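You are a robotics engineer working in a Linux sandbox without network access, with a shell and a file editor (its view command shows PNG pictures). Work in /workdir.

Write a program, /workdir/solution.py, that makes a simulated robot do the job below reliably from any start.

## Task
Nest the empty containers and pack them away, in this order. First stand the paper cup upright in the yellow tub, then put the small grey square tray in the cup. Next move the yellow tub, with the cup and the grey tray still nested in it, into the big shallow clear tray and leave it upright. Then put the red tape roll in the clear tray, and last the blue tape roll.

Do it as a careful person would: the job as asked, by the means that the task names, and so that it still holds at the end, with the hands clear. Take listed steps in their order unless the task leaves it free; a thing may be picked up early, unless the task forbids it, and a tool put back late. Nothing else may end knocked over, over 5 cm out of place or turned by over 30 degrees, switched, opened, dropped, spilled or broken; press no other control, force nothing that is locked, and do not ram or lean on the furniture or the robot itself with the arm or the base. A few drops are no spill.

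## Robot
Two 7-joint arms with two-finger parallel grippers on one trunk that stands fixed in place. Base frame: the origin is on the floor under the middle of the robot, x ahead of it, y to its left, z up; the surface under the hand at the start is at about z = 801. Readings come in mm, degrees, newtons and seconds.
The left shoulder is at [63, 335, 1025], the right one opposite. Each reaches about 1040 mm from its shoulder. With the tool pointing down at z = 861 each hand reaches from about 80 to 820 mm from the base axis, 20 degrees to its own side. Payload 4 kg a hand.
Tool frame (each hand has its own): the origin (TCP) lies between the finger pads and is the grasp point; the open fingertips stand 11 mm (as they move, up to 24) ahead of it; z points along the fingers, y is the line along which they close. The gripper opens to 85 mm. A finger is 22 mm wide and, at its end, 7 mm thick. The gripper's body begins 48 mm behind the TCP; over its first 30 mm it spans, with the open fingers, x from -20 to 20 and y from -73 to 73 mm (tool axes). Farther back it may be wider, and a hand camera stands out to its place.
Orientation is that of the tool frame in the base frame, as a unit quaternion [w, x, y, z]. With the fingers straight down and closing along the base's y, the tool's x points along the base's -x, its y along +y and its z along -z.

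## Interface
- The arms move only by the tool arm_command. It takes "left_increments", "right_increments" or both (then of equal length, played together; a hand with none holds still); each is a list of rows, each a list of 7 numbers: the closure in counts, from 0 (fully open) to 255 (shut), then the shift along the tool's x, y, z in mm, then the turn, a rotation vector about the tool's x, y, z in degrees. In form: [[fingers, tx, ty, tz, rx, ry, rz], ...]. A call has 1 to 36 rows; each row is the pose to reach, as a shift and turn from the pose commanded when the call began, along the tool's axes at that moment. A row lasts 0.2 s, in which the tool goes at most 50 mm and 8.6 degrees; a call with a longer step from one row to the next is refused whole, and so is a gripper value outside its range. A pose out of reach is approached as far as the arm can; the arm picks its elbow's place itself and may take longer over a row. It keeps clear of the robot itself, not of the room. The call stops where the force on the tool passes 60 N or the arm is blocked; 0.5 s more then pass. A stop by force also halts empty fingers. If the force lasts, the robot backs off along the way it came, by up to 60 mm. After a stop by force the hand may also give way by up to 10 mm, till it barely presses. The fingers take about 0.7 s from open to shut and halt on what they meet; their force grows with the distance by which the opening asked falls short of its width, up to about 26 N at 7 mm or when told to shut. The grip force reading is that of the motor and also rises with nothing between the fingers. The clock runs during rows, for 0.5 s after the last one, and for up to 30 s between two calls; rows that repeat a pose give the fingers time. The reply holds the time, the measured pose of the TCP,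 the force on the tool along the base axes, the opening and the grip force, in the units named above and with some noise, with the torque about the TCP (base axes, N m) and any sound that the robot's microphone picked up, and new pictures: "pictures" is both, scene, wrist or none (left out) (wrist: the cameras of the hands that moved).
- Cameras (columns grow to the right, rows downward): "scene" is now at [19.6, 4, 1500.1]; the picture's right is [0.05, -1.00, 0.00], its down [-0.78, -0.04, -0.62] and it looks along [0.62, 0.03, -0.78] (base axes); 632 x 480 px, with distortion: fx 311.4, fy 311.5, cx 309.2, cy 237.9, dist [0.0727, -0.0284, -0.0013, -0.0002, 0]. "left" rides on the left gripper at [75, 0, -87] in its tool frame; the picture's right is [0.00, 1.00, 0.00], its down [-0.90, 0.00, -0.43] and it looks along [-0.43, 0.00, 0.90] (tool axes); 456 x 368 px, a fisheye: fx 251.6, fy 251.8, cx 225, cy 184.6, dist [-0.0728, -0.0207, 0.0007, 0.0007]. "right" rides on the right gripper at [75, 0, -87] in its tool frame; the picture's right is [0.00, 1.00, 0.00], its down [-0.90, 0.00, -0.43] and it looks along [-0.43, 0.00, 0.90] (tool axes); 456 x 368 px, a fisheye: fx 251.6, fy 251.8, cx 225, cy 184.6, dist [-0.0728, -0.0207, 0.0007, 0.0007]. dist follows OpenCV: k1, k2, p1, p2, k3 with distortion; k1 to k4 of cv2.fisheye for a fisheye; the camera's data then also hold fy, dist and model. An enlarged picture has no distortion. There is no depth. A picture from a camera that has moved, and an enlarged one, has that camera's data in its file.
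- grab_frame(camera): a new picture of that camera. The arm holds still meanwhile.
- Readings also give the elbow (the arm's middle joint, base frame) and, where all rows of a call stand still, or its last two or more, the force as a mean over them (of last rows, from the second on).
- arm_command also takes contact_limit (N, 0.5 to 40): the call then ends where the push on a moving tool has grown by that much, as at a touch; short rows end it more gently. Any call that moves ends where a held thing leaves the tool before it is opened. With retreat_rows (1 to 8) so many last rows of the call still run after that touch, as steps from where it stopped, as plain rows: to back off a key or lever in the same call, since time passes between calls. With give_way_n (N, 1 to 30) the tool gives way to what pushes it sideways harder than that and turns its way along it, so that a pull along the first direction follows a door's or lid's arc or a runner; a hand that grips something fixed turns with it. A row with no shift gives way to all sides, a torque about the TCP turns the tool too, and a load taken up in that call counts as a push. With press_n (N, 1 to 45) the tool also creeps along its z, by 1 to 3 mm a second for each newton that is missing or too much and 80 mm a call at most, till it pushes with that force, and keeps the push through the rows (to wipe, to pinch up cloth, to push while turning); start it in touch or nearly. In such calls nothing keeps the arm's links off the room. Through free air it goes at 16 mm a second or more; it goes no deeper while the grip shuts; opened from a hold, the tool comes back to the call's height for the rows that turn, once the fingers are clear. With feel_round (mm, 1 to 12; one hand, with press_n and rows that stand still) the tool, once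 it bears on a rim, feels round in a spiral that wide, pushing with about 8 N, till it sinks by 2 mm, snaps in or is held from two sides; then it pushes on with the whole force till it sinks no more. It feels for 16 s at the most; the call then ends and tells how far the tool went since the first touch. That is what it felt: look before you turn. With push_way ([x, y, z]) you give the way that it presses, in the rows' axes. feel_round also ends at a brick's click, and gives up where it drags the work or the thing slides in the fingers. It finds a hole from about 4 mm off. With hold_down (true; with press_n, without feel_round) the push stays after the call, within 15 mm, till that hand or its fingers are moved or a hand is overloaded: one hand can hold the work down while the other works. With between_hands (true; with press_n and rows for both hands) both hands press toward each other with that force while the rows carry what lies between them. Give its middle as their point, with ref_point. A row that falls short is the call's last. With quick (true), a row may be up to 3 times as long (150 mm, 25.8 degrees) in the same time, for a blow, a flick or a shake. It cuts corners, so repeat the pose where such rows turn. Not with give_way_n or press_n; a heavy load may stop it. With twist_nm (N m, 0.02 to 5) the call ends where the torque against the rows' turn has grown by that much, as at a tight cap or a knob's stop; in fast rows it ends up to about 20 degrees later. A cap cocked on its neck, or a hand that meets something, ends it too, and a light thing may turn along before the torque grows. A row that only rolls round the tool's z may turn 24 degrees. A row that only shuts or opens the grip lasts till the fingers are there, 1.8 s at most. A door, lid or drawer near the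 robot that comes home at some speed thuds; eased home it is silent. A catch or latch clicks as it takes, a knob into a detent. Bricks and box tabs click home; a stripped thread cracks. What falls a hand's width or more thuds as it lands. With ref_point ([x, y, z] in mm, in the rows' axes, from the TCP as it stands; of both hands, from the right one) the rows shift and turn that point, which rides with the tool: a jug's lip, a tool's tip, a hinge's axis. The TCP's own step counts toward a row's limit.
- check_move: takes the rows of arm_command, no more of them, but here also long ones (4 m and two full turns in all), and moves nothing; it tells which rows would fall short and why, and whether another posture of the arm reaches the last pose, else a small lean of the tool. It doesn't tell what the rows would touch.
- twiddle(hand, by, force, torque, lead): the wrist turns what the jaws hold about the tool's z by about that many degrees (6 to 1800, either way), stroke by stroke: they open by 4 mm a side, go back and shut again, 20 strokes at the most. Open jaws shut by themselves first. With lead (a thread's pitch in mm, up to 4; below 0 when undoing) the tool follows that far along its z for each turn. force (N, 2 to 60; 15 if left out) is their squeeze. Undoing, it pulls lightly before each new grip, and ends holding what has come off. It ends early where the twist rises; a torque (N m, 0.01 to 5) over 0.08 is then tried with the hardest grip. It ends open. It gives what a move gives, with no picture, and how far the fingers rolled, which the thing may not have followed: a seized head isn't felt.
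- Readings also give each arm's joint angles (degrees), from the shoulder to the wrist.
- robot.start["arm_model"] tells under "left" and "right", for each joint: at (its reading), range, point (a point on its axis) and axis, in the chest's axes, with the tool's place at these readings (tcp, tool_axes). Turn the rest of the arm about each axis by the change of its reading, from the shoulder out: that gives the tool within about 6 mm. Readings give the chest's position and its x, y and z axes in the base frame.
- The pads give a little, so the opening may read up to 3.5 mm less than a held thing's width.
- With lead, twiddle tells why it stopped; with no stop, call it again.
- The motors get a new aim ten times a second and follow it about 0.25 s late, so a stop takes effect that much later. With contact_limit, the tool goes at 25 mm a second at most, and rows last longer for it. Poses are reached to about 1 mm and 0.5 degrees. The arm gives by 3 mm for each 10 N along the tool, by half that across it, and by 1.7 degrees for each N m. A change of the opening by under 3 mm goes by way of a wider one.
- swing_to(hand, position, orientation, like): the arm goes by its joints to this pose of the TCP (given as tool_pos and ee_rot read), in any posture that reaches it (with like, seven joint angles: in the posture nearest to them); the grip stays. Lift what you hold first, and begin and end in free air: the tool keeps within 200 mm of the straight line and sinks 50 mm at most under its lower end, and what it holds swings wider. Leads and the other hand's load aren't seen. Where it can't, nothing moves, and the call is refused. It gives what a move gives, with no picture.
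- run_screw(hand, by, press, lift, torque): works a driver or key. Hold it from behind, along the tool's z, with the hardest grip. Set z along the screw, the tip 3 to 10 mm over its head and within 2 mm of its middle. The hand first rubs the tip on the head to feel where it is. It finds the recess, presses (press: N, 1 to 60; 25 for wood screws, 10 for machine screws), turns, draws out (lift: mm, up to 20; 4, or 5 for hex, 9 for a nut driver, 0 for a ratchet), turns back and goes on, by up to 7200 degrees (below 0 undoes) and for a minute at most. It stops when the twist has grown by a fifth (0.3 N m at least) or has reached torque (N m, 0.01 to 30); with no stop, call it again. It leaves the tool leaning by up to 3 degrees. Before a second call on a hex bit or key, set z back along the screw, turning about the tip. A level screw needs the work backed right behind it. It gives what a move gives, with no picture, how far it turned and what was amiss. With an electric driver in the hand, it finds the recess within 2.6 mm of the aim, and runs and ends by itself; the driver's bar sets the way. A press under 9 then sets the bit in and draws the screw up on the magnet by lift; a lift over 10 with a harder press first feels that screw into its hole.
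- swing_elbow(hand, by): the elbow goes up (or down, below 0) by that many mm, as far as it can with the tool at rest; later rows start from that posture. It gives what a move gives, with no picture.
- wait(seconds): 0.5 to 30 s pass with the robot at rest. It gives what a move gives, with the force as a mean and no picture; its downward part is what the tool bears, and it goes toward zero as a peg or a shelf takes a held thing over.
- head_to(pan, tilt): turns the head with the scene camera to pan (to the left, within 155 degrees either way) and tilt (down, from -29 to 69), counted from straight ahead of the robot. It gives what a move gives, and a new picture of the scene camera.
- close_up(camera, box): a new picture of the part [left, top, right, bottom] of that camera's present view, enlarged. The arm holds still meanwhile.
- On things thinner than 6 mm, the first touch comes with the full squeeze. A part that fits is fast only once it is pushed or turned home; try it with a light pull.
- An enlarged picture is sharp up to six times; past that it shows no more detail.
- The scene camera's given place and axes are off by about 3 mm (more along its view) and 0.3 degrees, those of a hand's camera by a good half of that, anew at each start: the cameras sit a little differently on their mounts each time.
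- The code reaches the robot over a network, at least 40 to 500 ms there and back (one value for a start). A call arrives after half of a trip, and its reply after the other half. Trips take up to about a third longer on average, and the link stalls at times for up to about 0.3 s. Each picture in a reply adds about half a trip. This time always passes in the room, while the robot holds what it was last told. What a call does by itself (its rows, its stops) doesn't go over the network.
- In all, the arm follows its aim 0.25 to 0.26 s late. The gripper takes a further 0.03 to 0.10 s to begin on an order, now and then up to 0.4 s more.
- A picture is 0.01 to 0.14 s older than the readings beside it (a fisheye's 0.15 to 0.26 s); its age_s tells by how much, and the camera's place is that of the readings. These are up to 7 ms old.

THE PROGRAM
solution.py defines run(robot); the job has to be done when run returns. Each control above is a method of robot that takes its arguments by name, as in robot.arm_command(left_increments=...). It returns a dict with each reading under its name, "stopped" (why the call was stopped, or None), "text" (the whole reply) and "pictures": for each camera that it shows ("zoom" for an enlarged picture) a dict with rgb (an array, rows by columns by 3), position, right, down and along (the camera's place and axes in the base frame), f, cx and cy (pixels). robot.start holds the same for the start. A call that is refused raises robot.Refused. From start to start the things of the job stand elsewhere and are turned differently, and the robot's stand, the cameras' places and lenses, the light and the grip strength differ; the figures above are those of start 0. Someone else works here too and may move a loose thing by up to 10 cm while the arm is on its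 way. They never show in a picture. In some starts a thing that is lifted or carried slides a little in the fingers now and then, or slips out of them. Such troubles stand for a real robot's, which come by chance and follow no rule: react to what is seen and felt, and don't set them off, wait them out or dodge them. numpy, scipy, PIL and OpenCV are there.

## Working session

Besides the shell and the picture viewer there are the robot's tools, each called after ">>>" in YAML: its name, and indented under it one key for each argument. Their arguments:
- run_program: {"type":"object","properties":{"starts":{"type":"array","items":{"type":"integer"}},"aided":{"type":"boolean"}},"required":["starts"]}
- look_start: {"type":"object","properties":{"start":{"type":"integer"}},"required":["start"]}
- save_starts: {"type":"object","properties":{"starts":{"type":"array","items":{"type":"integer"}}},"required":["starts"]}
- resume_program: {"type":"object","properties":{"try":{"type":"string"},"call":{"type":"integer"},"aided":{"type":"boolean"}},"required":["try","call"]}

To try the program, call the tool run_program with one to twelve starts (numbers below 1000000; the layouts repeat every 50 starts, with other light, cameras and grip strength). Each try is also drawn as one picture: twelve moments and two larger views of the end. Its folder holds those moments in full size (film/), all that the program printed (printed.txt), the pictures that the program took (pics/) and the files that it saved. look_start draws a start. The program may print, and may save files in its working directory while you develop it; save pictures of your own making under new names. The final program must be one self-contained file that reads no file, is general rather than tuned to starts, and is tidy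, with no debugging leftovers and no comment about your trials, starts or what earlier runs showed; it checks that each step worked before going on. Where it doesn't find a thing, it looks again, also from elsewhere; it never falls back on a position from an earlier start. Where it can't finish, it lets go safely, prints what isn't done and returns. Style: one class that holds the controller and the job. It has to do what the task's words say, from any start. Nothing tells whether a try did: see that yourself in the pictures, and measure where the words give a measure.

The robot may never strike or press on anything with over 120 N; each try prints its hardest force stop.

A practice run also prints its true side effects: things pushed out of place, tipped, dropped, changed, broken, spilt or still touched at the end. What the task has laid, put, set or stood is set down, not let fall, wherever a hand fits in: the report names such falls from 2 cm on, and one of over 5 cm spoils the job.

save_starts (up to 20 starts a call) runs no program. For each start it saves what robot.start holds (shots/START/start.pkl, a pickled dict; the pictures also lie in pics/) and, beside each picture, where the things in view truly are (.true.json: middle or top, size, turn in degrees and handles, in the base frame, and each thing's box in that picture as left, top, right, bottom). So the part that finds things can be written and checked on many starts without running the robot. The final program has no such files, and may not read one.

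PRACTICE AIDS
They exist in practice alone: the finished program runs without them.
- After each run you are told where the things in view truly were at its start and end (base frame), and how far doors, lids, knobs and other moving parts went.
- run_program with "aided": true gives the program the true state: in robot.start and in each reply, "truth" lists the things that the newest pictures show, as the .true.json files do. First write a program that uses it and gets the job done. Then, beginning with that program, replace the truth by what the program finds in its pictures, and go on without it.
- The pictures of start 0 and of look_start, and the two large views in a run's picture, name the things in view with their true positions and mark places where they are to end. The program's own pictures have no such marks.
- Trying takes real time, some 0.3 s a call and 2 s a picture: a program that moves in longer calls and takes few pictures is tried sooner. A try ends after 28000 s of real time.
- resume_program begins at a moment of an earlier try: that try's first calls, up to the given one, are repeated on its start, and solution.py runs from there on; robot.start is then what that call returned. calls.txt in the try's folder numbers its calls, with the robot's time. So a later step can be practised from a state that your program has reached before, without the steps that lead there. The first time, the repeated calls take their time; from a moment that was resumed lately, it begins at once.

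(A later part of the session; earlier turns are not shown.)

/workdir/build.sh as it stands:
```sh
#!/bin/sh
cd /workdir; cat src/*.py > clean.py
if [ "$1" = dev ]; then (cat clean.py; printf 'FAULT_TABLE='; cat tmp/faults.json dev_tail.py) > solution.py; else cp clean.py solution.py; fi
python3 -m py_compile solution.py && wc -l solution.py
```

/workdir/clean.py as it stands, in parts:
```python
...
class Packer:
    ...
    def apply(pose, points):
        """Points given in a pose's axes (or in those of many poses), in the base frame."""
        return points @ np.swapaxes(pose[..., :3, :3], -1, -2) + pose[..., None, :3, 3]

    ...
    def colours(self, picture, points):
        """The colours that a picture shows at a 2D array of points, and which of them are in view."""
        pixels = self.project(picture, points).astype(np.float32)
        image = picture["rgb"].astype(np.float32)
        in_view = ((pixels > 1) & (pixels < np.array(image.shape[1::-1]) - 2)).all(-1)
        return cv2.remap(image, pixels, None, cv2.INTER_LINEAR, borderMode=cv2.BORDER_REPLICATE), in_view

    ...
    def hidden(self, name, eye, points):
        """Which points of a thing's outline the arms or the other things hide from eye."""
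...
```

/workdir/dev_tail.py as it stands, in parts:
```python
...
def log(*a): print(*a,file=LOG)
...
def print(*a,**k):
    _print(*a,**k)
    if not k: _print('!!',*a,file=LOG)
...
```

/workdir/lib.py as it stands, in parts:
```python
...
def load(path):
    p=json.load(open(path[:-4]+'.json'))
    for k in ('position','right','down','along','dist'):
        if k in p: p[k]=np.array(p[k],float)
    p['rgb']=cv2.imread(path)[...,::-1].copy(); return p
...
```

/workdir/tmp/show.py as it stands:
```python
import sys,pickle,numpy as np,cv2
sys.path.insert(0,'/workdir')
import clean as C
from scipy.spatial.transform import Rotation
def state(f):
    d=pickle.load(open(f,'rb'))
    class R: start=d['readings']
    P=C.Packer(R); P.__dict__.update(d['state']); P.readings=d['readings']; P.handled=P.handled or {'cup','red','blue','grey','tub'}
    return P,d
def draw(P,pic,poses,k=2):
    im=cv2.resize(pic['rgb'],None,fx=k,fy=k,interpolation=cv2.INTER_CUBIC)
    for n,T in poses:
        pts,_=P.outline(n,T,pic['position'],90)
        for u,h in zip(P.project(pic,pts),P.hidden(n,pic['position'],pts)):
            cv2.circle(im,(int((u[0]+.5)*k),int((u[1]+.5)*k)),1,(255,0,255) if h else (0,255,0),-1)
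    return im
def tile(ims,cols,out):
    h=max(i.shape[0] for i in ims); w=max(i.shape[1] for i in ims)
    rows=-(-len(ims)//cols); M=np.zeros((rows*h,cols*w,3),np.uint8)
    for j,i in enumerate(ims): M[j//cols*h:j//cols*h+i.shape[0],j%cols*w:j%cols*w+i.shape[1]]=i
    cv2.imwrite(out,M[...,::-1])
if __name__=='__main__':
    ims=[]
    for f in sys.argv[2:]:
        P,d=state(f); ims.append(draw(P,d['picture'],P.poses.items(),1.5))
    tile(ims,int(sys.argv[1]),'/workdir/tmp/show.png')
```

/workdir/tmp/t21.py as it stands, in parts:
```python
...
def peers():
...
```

```bash
cd /workdir && echo '{}' > tmp/faults.json && ./build.sh dev && grep -n -A3 -B8 PEER runs/018_start153/log.txt | cut -c1-210; cat tmp/t22.py
```

```text
1175 solution.py
106-  see#101 left tub q0.95 ok [425.2 167.1 828.5] ERR [ 0.2 -0.9 -0.5] yaw -0.6 tilt 0/0
107-  see#101 left cup q0.86 ok [426.5 157.7 861. ] ERR [-0.5 -0.3 -1. ] yaw 0.0 tilt 0/0
108-PLAN#101 grey->cup left cost 51 lean 12 pick [439.2 167.6 984.5] place [437.  169.3 906.4] 0.0s
109-  #102 arm_com left n1 cl [437.9 169.4 986.1] w5.9 F[0.2, 0.1, 0.2] q[ 21   7  -3 114   3  41  40] stray 7 room 407 t150.8  
110-  #103 arm_com left n35 cl2.5 [437.9 168.7 897.6] w5.9 F[-0.5, -0.2, -0.2] q[ 22  16  -2 124   6  23  37] stray 8 room 407 t157.8 stopped in row 32 (left hand): the force on the tool changed by as much as w
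111-  #104 arm_com left n2 cl [437.9 169.3 898.2] w9.9 F[-0.3, -0.1, 0.3] q[ 22  15  -2 124   6  23  37] stray 12 room 405 t159.0  
112-  #105 arm_com left n11 cl5 [438.2 169.8 928.5] w9.9 F[0.0, 0.3, -0.8] q[ 21  12  -3 121   5  30  38] stray 9 room 406 t161.8  
113-  #106 arm_com left n2 cl [437.3 169.5 984.5] w9.9 F[0.2, -1.2, -0.5] q[ 20   7  -4 115   4  41  40] stray 7 room 406 t162.9  
114:  PEER
115-  see#108 left grey q0.00 NO [426.5 157.7 869. ] ERR [-1.5  2.7  0. ] yaw -20.0 tilt 0/13
116-!! Looking again: the grey tray is not seen in the cup.
117-ROUND 108
from t21 import *
np.set_printoptions(precision=3,suppress=True,linewidth=200)
R={0:[],1:[]}
for f,P,d,inside,ang in peers():
    pic=d['picture']; P.poses.pop('grey',None); eye=pic['position']; cup=P.poses['cup']
    def col(pts):
        pts=P.apply(cup,pts); rgb,iv=P.colours(pic,pts[None]); ok=iv[0]&~P.hidden('grey',eye,pts)
        return (np.median(rgb[0][ok],0),ok.mean()) if ok.sum()>4 else (None,0)
    a=np.arange(0,360,10)
    c,v=col((P.frame(yaw=a)@P.frame(16,0,C.WEDGED+12))[:,:3,3]); w,v2=col((P.frame(yaw=a)@P.frame(39,0,108))[:,:3,3])
    if c is None or w is None: continue
    q=c/w
    if (q[2]/q[1]<1.02 and inside) or (q[2]/q[1]>.99 and not inside): print(f[14:],inside,q[2]/q[1],ang,list(P.load),d["truth"]["grey"]["centre"],d["truth"]["grey"]["tilt"])
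    R[int(inside)].append((q.mean(),q[2]/q[0],q[2]/q[1],ang,v))
im=np.full((500,900,3),255,np.uint8)
for k in R:
    r=np.array(R[k]); print(k,len(r)); print(np.percentile(r,[0,2,10,50,90,98,100],axis=0))
    for x in r: cv2.circle(im,(int(x[0]*600),int(500-(x[1]-.8)*900)),3 if x[3]<22 else 1,(0,0,255) if k else (255,0,0),-1)
cv2.imwrite('show.png',im)
```

>>> run_program:
  starts: [200,201,202,203,204,205,206,207,208,209]
  aided: true

```text
start 200: the program ran to its end; ended at 303 s after 181 calls; force stops 0; side effects: none; picture: runs/019_start200/film.png
truly, at the start (base frame, mm): paper cup middle [391.0, -54.0, 858.0], turned 94.0 degrees; count tub top [460.0, 106.0, 805.0], turned -61.0 degrees; bracket tray middle [532.0, 377.0, 809.0], turned 44.0 degrees; yellow parts tub middle [460.0, 106.0, 829.0], turned -61.0 degrees; tub tray top [946.0, -34.0, 805.0], turned 113.0 degrees; tape roll middle [820.0, 390.0, 825.0], turned 71.0 degrees; clear top tray middle [946.0, -34.0, 832.0], turned 113.0 degrees; masking tape middle [472.0, -302.0, 814.0], turned 129.0 degrees
truly, at the end (base frame, mm): paper cup middle [941.0, -109.0, 866.0], turned 92.0 degrees; bracket tray middle [940.0, -109.0, 870.0], turned -88.0 degrees; yellow parts tub middle [941.0, -126.0, 833.0], turned -82.0 degrees; tub tray top [946.0, -34.0, 805.0], turned 113.0 degrees; tape roll middle [966.0, 89.0, 829.0], turned 48.0 degrees; clear top tray middle [946.0, -34.0, 832.0], turned 113.0 degrees; masking tape middle [886.0, 6.0, 818.0], turned -179.0 degrees
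cup>tub:r17 grey>cup:l12 tub>tray:r36 red>tray:l47 blue>tray:l40 | corner [ 336.9 -366. ] room 50 j5 37.1

start 201: the program ran to its end; ended at 299 s after 183 calls; force stops 0; side effects: none; picture: runs/019_start201/film.png
truly, at the start (base frame, mm): paper cup middle [538.0, -162.0, 858.0], turned 27.0 degrees; count tub top [588.0, 69.0, 805.0], turned 14.0 degrees; bracket tray middle [462.0, 63.0, 809.0], turned -41.0 degrees; yellow parts tub middle [588.0, 69.0, 829.0], turned 14.0 degrees; tub tray top [986.0, -238.0, 805.0], turned 108.0 degrees; tape roll middle [684.0, 381.0, 825.0], turned -18.0 degrees; clear top tray middle [986.0, -238.0, 832.0], turned 108.0 degrees; masking tape middle [550.0, -355.0, 814.0], turned -22.0 degrees
truly, at the end (base frame, mm): paper cup middle [1008.0, -327.0, 866.0], turned 30.0 degrees; count tub top [985.0, -327.0, 809.0], turned 3.0 degrees; bracket tray middle [1008.0, -327.0, 870.0], turned 5.0 degrees; yellow parts tub middle [985.0, -327.0, 833.0], turned 3.0 degrees; tub tray top [986.0, -238.0, 805.0], turned 108.0 degrees; tape roll middle [1006.0, -121.0, 829.0], turned -62.0 degrees; clear top tray middle [986.0, -238.0, 832.0], turned 108.0 degrees; masking tape middle [918.0, -197.0, 818.0], turned -7.0 degrees
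cup>tub:r17 grey>cup:l12 tub>tray:r36 red>tray:r54 blue>tray:r30 | corner [ 376. -418.] room 78 j5 52.1

start 202: the program ran to its end; ended at 303 s after 185 calls; force stops 0; side effects: none; picture: runs/019_start202/film.png
truly, at the start (base frame, mm): paper cup middle [454.0, -79.0, 858.0], turned -180.0 degrees; count tub top [380.0, 69.0, 805.0], turned 157.0 degrees; bracket tray middle [292.0, 227.0, 809.0], turned 98.0 degrees; yellow parts tub middle [380.0, 69.0, 829.0], turned 157.0 degrees; tub tray top [804.0, -113.0, 805.0], turned 160.0 degrees; tape roll middle [484.0, 379.0, 825.0], turned -123.0 degrees; clear top tray middle [804.0, -113.0, 832.0], turned 160.0 degrees; masking tape middle [301.0, -281.0, 814.0], turned -104.0 degrees; long spacer block middle [442.0, -436.0, 825.0], turned -90.0 degrees
truly, at the end (base frame, mm): paper cup middle [893.0, -140.0, 866.0], turned 156.0 degrees; count tub top [879.0, -121.0, 809.0], turned 114.0 degrees; bracket tray middle [892.0, -140.0, 871.0], turned 54.0 degrees; yellow parts tub middle [879.0, -121.0, 833.0], turned 114.0 degrees; tub tray top [804.0, -113.0, 805.0], turned 160.0 degrees; tape roll middle [777.0, -158.0, 829.0], turned 173.0 degrees; clear top tray middle [804.0, -113.0, 832.0], turned 160.0 degrees; masking tape middle [728.0, -41.0, 818.0], turned -42.0 degrees; taped riser block middle [552.0, 662.0, 881.0], turned -90.0 degrees; long spacer block middle [442.0, -436.0, 825.0], turned -90.0 degrees
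cup>tub:l17 grey>cup:r12 tub>tray:r29 red>tray:r30 blue>tray:l30 | corner [ 195.8 -376. ] room 70 j5 18.3

start 203: the program ran to its end; ended at 330 s after 212 calls; force stops 0; side effects: none; picture: runs/019_start203/film.png
truly, at the start (base frame, mm): paper cup middle [495.0, -100.0, 858.0], turned 162.0 degrees; count tub top [425.0, 168.0, 805.0], turned -124.0 degrees; bracket tray middle [516.0, 347.0, 809.0], turned 7.0 degrees; yellow parts tub middle [425.0, 168.0, 829.0], turned -124.0 degrees; tub tray top [1002.0, -35.0, 805.0], turned -17.0 degrees; tape roll middle [623.0, 325.0, 825.0], turned -6.0 degrees; clear top tray middle [1002.0, -35.0, 832.0], turned -17.0 degrees; masking tape middle [580.0, -283.0, 814.0], turned -49.0 degrees
truly, at the end (base frame, mm): paper cup middle [1046.0, -66.0, 866.0], turned -125.0 degrees; count tub top [1033.0, -51.0, 809.0], turned -62.0 degrees; bracket tray middle [1046.0, -66.0, 873.0], turned -7.0 degrees; yellow parts tub middle [1033.0, -51.0, 833.0], turned -62.0 degrees; tub tray top [1002.0, -35.0, 805.0], turned -17.0 degrees; tape roll middle [926.0, -79.0, 829.0], turned -37.0 degrees; clear top tray middle [1002.0, -35.0, 832.0], turned -17.0 degrees; masking tape middle [910.0, 49.0, 818.0], turned 4.0 degrees
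cup>tub:l17 grey>cup:l12 tub>None:l22 tub>tray:r58 red>tray:r40 blue>tray:l40 | corner [ 332.6 -368. ] room 85 j5 37.9

start 204: the program ran to its end; ended at 312 s after 177 calls; force stops 0; side effects: none; picture: runs/019_start204/film.png
truly, at the start (base frame, mm): paper cup middle [481.0, -162.0, 858.0], turned 22.0 degrees; count tub top [507.0, -27.0, 805.0], turned -2.0 degrees; bracket tray middle [593.0, 172.0, 809.0], turned 43.0 degrees; yellow parts tub middle [507.0, -27.0, 829.0], turned -2.0 degrees; tub tray top [860.0, -158.0, 805.0], turned -114.0 degrees; tape roll middle [711.0, 301.0, 825.0], turned -82.0 degrees; clear top tray middle [860.0, -158.0, 832.0], turned -114.0 degrees; masking tape middle [425.0, -307.0, 814.0], turned 77.0 degrees
truly, at the end (base frame, mm): paper cup middle [899.0, -74.0, 866.0], turned 38.0 degrees; count tub top [879.0, -75.0, 809.0], turned 6.0 degrees; bracket tray middle [899.0, -73.0, 873.0], turned 103.0 degrees; yellow parts tub middle [879.0, -75.0, 833.0], turned 6.0 degrees; tub tray top [860.0, -158.0, 805.0], turned -114.0 degrees; tape roll middle [899.0, -201.0, 829.0], turned -116.0 degrees; clear top tray middle [860.0, -158.0, 832.0], turned -114.0 degrees; masking tape middle [784.0, -230.0, 818.0], turned 105.0 degrees
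cup>tub:r17 grey>cup:l12 tub>tray:r29 red>tray:r47 blue>tray:r15 | corner [ 339.1 -422. ] room 89 j5 63.9

start 205: the program ran to its end; ended at 376 s after 207 calls; force stops 0; side effects: none; picture: runs/019_start205/film.png
truly, at the start (base frame, mm): paper cup middle [450.0, -201.0, 858.0], turned -36.0 degrees; count tub top [555.0, -34.0, 805.0], turned -95.0 degrees; bracket tray middle [569.0, 185.0, 809.0], turned 36.0 degrees; yellow parts tub middle [555.0, -34.0, 829.0], turned -95.0 degrees; tub tray top [960.0, -35.0, 805.0], turned -177.0 degrees; tape roll middle [710.0, 437.0, 825.0], turned 83.0 degrees; clear top tray middle [960.0, -35.0, 832.0], turned -177.0 degrees; masking tape middle [406.0, -345.0, 814.0], turned 164.0 degrees
truly, at the end (base frame, mm): paper cup middle [1015.0, -75.0, 866.0], turned -14.0 degrees; count tub top [1011.0, -61.0, 809.0], turned -72.0 degrees; bracket tray middle [1015.0, -74.0, 872.0], turned 86.0 degrees; yellow parts tub middle [1011.0, -61.0, 833.0], turned -72.0 degrees; tub tray top [960.0, -35.0, 805.0], turned -177.0 degrees; tape roll middle [895.0, 25.0, 829.0], turned 48.0 degrees; clear top tray middle [960.0, -35.0, 832.0], turned -177.0 degrees; masking tape middle [856.0, -93.0, 818.0], turned -136.0 degrees
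cup>tub:r17 grey>cup:r12 tub>None:l15 tub>tray:r58 red>tray:l40 blue>tray:l40 | corner [ 334.8 -426. ] room 128 j5 15.7

start 206: the program ran to its end; ended at 408 s after 262 calls; force stops 0; side effects: none; picture: runs/019_start206/film.png
truly, at the start (base frame, mm): paper cup middle [517.0, -145.0, 858.0], turned 68.0 degrees; count tub top [541.0, 7.0, 805.0], turned -117.0 degrees; bracket tray middle [509.0, 258.0, 809.0], turned -2.0 degrees; yellow parts tub middle [541.0, 7.0, 829.0], turned -117.0 degrees; tub tray top [978.0, -164.0, 805.0], turned 45.0 degrees; tape roll middle [741.0, 423.0, 825.0], turned 123.0 degrees; clear top tray middle [978.0, -164.0, 832.0], turned 45.0 degrees; masking tape middle [602.0, -336.0, 814.0], turned -146.0 degrees
truly, at the end (base frame, mm): paper cup middle [1022.0, -118.0, 866.0], turned 112.0 degrees; bracket tray middle [1022.0, -118.0, 874.0], turned -52.0 degrees; yellow parts tub middle [1018.0, -135.0, 833.0], turned -90.0 degrees; tub tray top [978.0, -164.0, 805.0], turned 45.0 degrees; tape roll middle [938.0, -295.0, 829.0], turned 53.0 degrees; clear top tray middle [978.0, -164.0, 832.0], turned 45.0 degrees; masking tape middle [891.0, -178.0, 818.0], turned -99.0 degrees
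Looking again: the paper cup slipped out of the fingers.
cup>tub:r17 cup>tub:r17 grey>cup:l12 tub>None:l29 tub>tray:r50 red>None:l15 red>tray:r40 blue>tray:r30 | corner [ 378.1 -430. ] room 107 j5 55.2

start 207: the program ran to its end; ended at 329 s after 195 calls; force stops 0; side effects: none; picture: runs/019_start207/film.png
truly, at the start (base frame, mm): paper cup middle [437.0, -351.0, 858.0], turned -124.0 degrees; count tub top [603.0, -122.0, 805.0], turned 89.0 degrees; bracket tray middle [584.0, 227.0, 809.0], turned 179.0 degrees; yellow parts tub middle [603.0, -122.0, 829.0], turned 89.0 degrees; tub tray top [918.0, -59.0, 805.0], turned -155.0 degrees; tape roll middle [736.0, 238.0, 825.0], turned 86.0 degrees; clear top tray middle [918.0, -59.0, 832.0], turned -155.0 degrees; masking tape middle [409.0, -165.0, 814.0], turned -44.0 degrees
truly, at the end (base frame, mm): paper cup middle [923.0, -20.0, 866.0], turned -69.0 degrees; count tub top [923.0, -36.0, 809.0], turned 100.0 degrees; bracket tray middle [923.0, -20.0, 870.0], turned 111.0 degrees; yellow parts tub middle [923.0, -36.0, 833.0], turned 100.0 degrees; tub tray top [918.0, -59.0, 805.0], turned -155.0 degrees; tape roll middle [861.0, -157.0, 829.0], turned 71.0 degrees; clear top tray middle [918.0, -59.0, 832.0], turned -155.0 degrees; masking tape middle [799.0, -53.0, 818.0], turned -91.0 degrees
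Looking again: the grey tray is not where it was.
cup>tub:r17 grey>cup:l12 grey>cup:l12 tub>tray:r36 red>tray:r40 blue>tray:r15 | corner [ 341.3 -420. ] room 107 j5 69.3

start 208: the program ran to its end; ended at 320 s after 173 calls; force stops 0; side effects: none; picture: runs/019_start208/film.png
truly, at the start (base frame, mm): paper cup middle [416.0, -127.0, 858.0], turned -104.0 degrees; count tub top [597.0, -45.0, 805.0], turned 168.0 degrees; bracket tray middle [383.0, 1.0, 809.0], turned -94.0 degrees; yellow parts tub middle [597.0, -45.0, 829.0], turned 168.0 degrees; tub tray top [915.0, -209.0, 805.0], turned -165.0 degrees; tape roll middle [767.0, 174.0, 825.0], turned 7.0 degrees; clear top tray middle [915.0, -209.0, 832.0], turned -165.0 degrees; masking tape middle [466.0, -417.0, 814.0], turned 9.0 degrees
truly, at the end (base frame, mm): paper cup middle [999.0, -221.0, 866.0], turned -96.0 degrees; count tub top [981.0, -222.0, 809.0], turned 180.0 degrees; bracket tray middle [999.0, -221.0, 873.0], turned -179.0 degrees; yellow parts tub middle [981.0, -222.0, 833.0], turned 180.0 degrees; tape roll middle [851.0, -171.0, 829.0], turned -7.0 degrees; clear top tray middle [915.0, -209.0, 832.0], turned -165.0 degrees; masking tape middle [827.0, -288.0, 818.0], turned 47.0 degrees
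cup>tub:r17 grey>cup:r12 tub>tray:r36 red>tray:r40 blue>tray:r15 | corner [ 339.1 -460. ] room 98 j5 49.1

start 209: the program ran to its end; ended at 276 s after 183 calls; force stops 0; side effects: none; picture: runs/019_start209/film.png
truly, at the start (base frame, mm): paper cup middle [566.0, -204.0, 858.0], turned -130.0 degrees; count tub top [484.0, 14.0, 805.0], turned -180.0 degrees; bracket tray middle [546.0, 157.0, 809.0], turned -150.0 degrees; yellow parts tub middle [484.0, 14.0, 829.0], turned -180.0 degrees; tub tray top [925.0, -246.0, 805.0], turned -92.0 degrees; tape roll middle [830.0, 135.0, 825.0], turned 54.0 degrees; clear top tray middle [925.0, -246.0, 832.0], turned -92.0 degrees; masking tape middle [476.0, -374.0, 814.0], turned -111.0 degrees
truly, at the end (base frame, mm): paper cup middle [903.0, -136.0, 866.0], turned -109.0 degrees; count tub top [884.0, -137.0, 809.0], turned 179.0 degrees; bracket tray middle [903.0, -136.0, 873.0], turned -169.0 degrees; yellow parts tub middle [884.0, -137.0, 833.0], turned 179.0 degrees; tub tray top [925.0, -246.0, 805.0], turned -92.0 degrees; tape roll middle [964.0, -271.0, 829.0], turned 26.0 degrees; clear top tray middle [925.0, -246.0, 832.0], turned -92.0 degrees; masking tape middle [869.0, -351.0, 818.0], turned -68.0 degrees
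Looking again: the grey tray is not seen in the cup.
cup>tub:r17 grey>cup:l12 tub>tray:r22 red>tray:r47 blue>tray:r30 | corner [ 336.9 -472. ] room 93 j5 70.6
```

```bash
cd /workdir && python3 tmp/scan.py 019 170; grep -A1 PEER runs/018_start153/log.txt runs/019_start209/log.txt | cut -c1-210; cat tmp/t21.py | head -30; cd tmp; python3 t22.py | tail -32
```

```text
== 019_start200
costs 28/6 135/56 132/37 102/52 133/77
== 019_start201
costs 27/7 132/57 112/45 107/36 134/90
== 019_start202
costs 28/6 150/55 81/13 68/26 105/39
== 019_start203
costs 28/7 131/50 130/23 143/39 92/53 127/70
== 019_start204
costs 27/5 134/50 89/16 73/15 90/47
== 019_start205
 load#126 tub q0.93 before [1005.9 -62.2 915. ] ERR [ 1.9 0.8 10. ] yaw 0.3 tilt 1/6 after [1003. -63. 904.9] ERR [-1. 0. -0.1] yaw 0.2 tilt 6/6
costs 27/5 134/53 109/8 145/24 88/38 149/93
== 019_start206
!! Looking again: the paper cup slipped out of the fingers.
costs 27/27/6 131/54 102/15 115/41 44/5 71/38 140/69
== 019_start207
!! Looking again: the grey tray is not where it was.
costs 29/7 131/132/57 135/30 100/38 139/106
== 019_start208
costs 26/7 136/54 142/45 63/18 115/72
== 019_start209
!! Looking again: the grey tray is not seen in the cup.
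costs 27/4 136/55 94/39 67/14 126/49
runs/018_start153/log.txt:  PEER
runs/018_start153/log.txt-  see#108 left grey q0.00 NO [426.5 157.7 869. ] ERR [-1.5  2.7  0. ] yaw -20.0 tilt 0/13
--
runs/019_start209/log.txt:  PEER
runs/019_start209/log.txt-  see#72 left grey q0.00 NO [502.1  15.2 869. ] ERR [-0.9 -0.8 -1. ] yaw -1.7 tilt 0/14
from show import *
import glob,re
def peers():
  for f in sorted(glob.glob('/workdir/runs/0[01]*/st*.pkl')):
    if '015_start159' in f and int(f[-7:-4])>100: continue
    try: P,d=state(f)
    except Exception: continue
    pic=d['picture']; t=d['truth'].get('grey'); c=d['truth'].get('cup')
    if pic.get('model')!='fisheye' or not t or 'grey' in P.load and 'tub' not in P.load or 'cup' not in P.poses or c['tilt']>10: continue
    v=pic['position']-c['centre']; ang=np.degrees(np.arctan2(np.linalg.norm(v[:2]),v[2]))
    if ang>33 or np.linalg.norm(P.poses['cup'][:2,3]-c['centre'][:2])>6: continue
    yield f,P,d,np.linalg.norm(np.subtract(t['centre'],c['centre']))<20,ang
if __name__=='__main__':
    ims={0:[],1:[]}
    for f,P,d,inside,ang in peers():
        pic=d['picture']; P.hand_picture=lambda:pic; P.poses.pop('grey',None); s=P.peer_into_cup()
        u=P.project(pic,P.apply(P.poses['cup'],P.rings(C.SHAPES['cup'])[:48])); m=(u.min(0)+u.max(0))/2; h=np.ptp(u,axis=0).max()*.55
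        k=64/h; im=cv2.warpAffine(pic['rgb'],np.array([[k,0,64-k*m[0]],[0,k,64-k*m[1]]]),(128,128))
        pts,_=P.outline('grey',s.pose,pic['position'],24)
        for p in P.project(pic,pts): cv2.circle(im,(int(64+k*(p[0]-m[0])),int(64+k*(p[1]-m[1]))),0,(255,0,0),-1)
        cv2.putText(im,f'{s.score:.2f} {ang:.0f}',(0,10),0,.4,(0,255,0)); ims[int(inside)].append((s.score,im))
    A=[i for s,i in sorted(ims[1],key=lambda x:x[0])]; B=[i for s,i in sorted(ims[0],key=lambda x:-x[0])]; print(len(A),len(B))
    tile(A[:20]+A[20::3][:10]+B[:10]+B[10::8][:10],10,'show.png')
016_start150/st031.pkl False 0.99173146 19.627623616534976 [] [532.0, 377.0, 809.0] 0
016_start150/st055.pkl False 0.990754 7.774310540249189 [] [532.0, 377.0, 809.0] 0
016_start150/st138.pkl False 0.99103564 15.990738907549884 [] [532.0, 377.0, 809.0] 0
016_start150/st199.pkl False 0.9924784 8.504166751236859 [] [532.0, 377.0, 809.0] 0
016_start159/st079.pkl True 1.0192579 16.25231214550599 [] [503.0, 12.0, 870.0] 11
018_start150/st043.pkl False 0.9938587 16.882868444825778 [] [532.0, 377.0, 809.0] 0
018_start153/st108.pkl True 0.9639328 12.356070799013217 [] [428.0, 155.0, 869.0] 13
018_start153/st119.pkl True 0.9593459 17.897238735152797 [] [428.0, 155.0, 869.0] 13
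018_start153/st123.pkl True 0.9574347 28.304434931022918 [] [428.0, 155.0, 869.0] 13
018_start159/st232.pkl False 0.99565685 20.597053389628666 [] [576.0, -84.0, 809.0] 180
019_start208/st091.pkl True 1.0075085 32.37042165813971 ['tub', 'cup', 'grey'] [615.0, -47.0, 902.0] 14
019_start209/st072.pkl True 0.98761916 13.048541025963356 [] [503.0, 16.0, 870.0] 14
019_start209/st084.pkl True 1.0038351 14.671426191604176 [] [503.0, 16.0, 870.0] 14
019_start209/st088.pkl True 0.9961041 22.903733961308994 [] [503.0, 16.0, 870.0] 14
019_start209/st095.pkl True 0.92275965 28.107457952220976 ['tub', 'cup', 'grey'] [503.0, 15.0, 902.0] 13
019_start209/st099.pkl True 1.0072361 28.084293025062998 ['tub', 'cup', 'grey'] [900.0, -137.0, 955.0] 13
0 361
[[ 0.361  0.69   0.801  2.349  0.194]
 [ 0.397  0.786  0.86   2.79   0.722]
 [ 0.42   0.894  0.93  16.074  0.75 ]
 [ 0.503  0.939  0.96  20.62   0.861]
 [ 0.591  0.969  0.98  25.276  1.   ]
 [ 0.628  0.979  0.992 30.961  1.   ]
 [ 0.697  1.     1.006 32.786  1.   ]]
1 241
[[ 0.282  0.841  0.923 10.608  0.611]
 [ 0.309  0.915  0.983 12.048  0.8  ]
 [ 0.342  1.019  1.036 12.924  1.   ]
 [ 0.398  1.076  1.064 22.372  1.   ]
 [ 0.468  1.107  1.082 30.805  1.   ]
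 [ 0.542  1.123  1.092 32.232  1.   ]
 [ 0.686  1.139  1.101 32.907  1.   ]]
```

```bash
cd /workdir/tmp && python3 t21.py
```

```text
241 375
```

View /workdir/tmp/show.png

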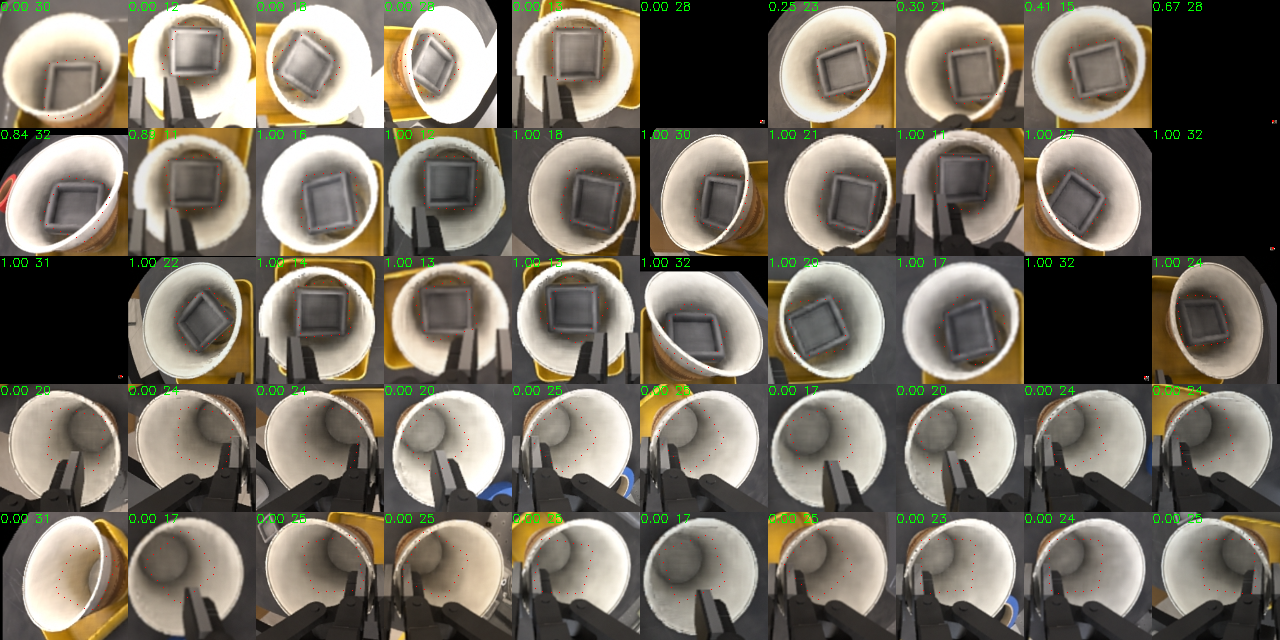

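```bash
cd /workdir/tmp && cat > t24.py <<'EOF'
from t21 import *
np.set_printoptions(precision=3,suppress=True,linewidth=200)
D=[]
for f,P,d,inside,ang in peers():
    if 'tub' in P.load: continue
    pic=d['picture']; P.poses.pop('grey',None); eye=pic['position']; cup=P.poses['cup']
    x,y=np.mgrid[-36:37,-36:37]
    pts=P.apply(cup,np.stack([x,y,np.full(x.shape,C.WEDGED+16)],-1))
    rgb,iv=P.colours(pic,pts); ok=iv&~P.hidden('grey',eye,pts.reshape(-1,3)).reshape(x.shape)
    D.append((f[14:],inside,ang,rgb,ok,list(P.load)))
pickle.dump(D,open('peers.pkl','wb'))
EOF
python3 t24.py; cat > t25.py <<'EOF'
import pickle,numpy as np,cv2
from show import tile
np.set_printoptions(precision=3,suppress=True,linewidth=200)
D=pickle.load(open('peers.pkl','rb'))
def feat(rgb,ok,s=1.0,S=2.5,er=7):
    L=np.log(rgb.mean(2)+10); L=cv2.GaussianBlur(L,(0,0),s)-cv2.GaussianBlur(L,(0,0),S)
    gx,gy=np.gradient(L); g=(gx+1j*gy)[cv2.erode(ok.astype(np.uint8),np.ones((er,er)))>0]
    if len(g)<100: return (0,0,0,len(g))
    m=np.abs(g); a=np.angle(g)
    return (100*abs((m*np.exp(4j*a)).mean()), abs((m*np.exp(4j*a)).mean())/m.mean(), 100*np.median(m), len(g))
for s,S in ((.7,2),(1,2.5),(1.4,3)):
  F=np.array([feat(d[3],d[4],s,S) for d in D]); I=np.array([d[1] for d in D]); A=np.array([d[2] for d in D])
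  for k in (0,1): print(s,k,((I==k)&(A<26)).sum()); print(np.percentile(F[(I==k)&(A<26)],[0,2,10,50,90,98,100],axis=0).T)
EOF
python3 t25.py
```

```text
0.7 0 332
[[   0.002    0.009    0.02     0.052    0.105    0.172    0.253]
 [   0.003    0.013    0.024    0.062    0.118    0.169    0.211]
 [   0.258    0.369    0.406    0.509    0.646    0.757    0.797]
 [ 626.    1819.3   2144.1   2245.    3218.3   3384.76  3398.   ]]
0.7 1 143
[[   0.547    0.835    1.079    1.624    1.954    2.186    2.389]
 [   0.296    0.394    0.431    0.573    0.641    0.679    0.701]
 [   0.763    1.069    1.466    1.818    2.155    2.389    2.596]
 [1712.    2248.96  2824.2   3193.    3389.    3451.96  3492.   ]]
1 0 332
[[   0.002    0.009    0.018    0.057    0.12     0.169    0.279]
 [   0.002    0.012    0.024    0.07     0.135    0.174    0.204]
 [   0.242    0.364    0.396    0.493    0.632    0.732    0.757]
 [ 626.    1819.3   2144.1   2245.    3218.3   3384.76  3398.   ]]
1 1 143
[[   0.527    0.838    1.181    1.67     2.026    2.16     2.278]
 [   0.314    0.404    0.456    0.579    0.652    0.674    0.703]
 [   0.8      1.04     1.502    1.884    2.235    2.447    2.693]
 [1712.    2248.96  2824.2   3193.    3389.    3451.96  3492.   ]]
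1.4 0 332
[[   0.002    0.009    0.019    0.062    0.118    0.159    0.313]
 [   0.003    0.012    0.024    0.081    0.146    0.192    0.257]
 [   0.217    0.331    0.36     0.451    0.581    0.661    0.684]
 [ 626.    1819.3   2144.1   2245.    3218.3   3384.76  3398.   ]]
1.4 1 143
[[   0.462    0.68     1.052    1.395    1.724    1.924    2.003]
 [   0.319    0.414    0.453    0.567    0.628    0.662    0.676]
 [   0.833    0.948    1.435    1.766    2.074    2.25     2.489]
 [1712.    2248.96  2824.2   3193.    3389.    3451.96  3492.   ]]
```

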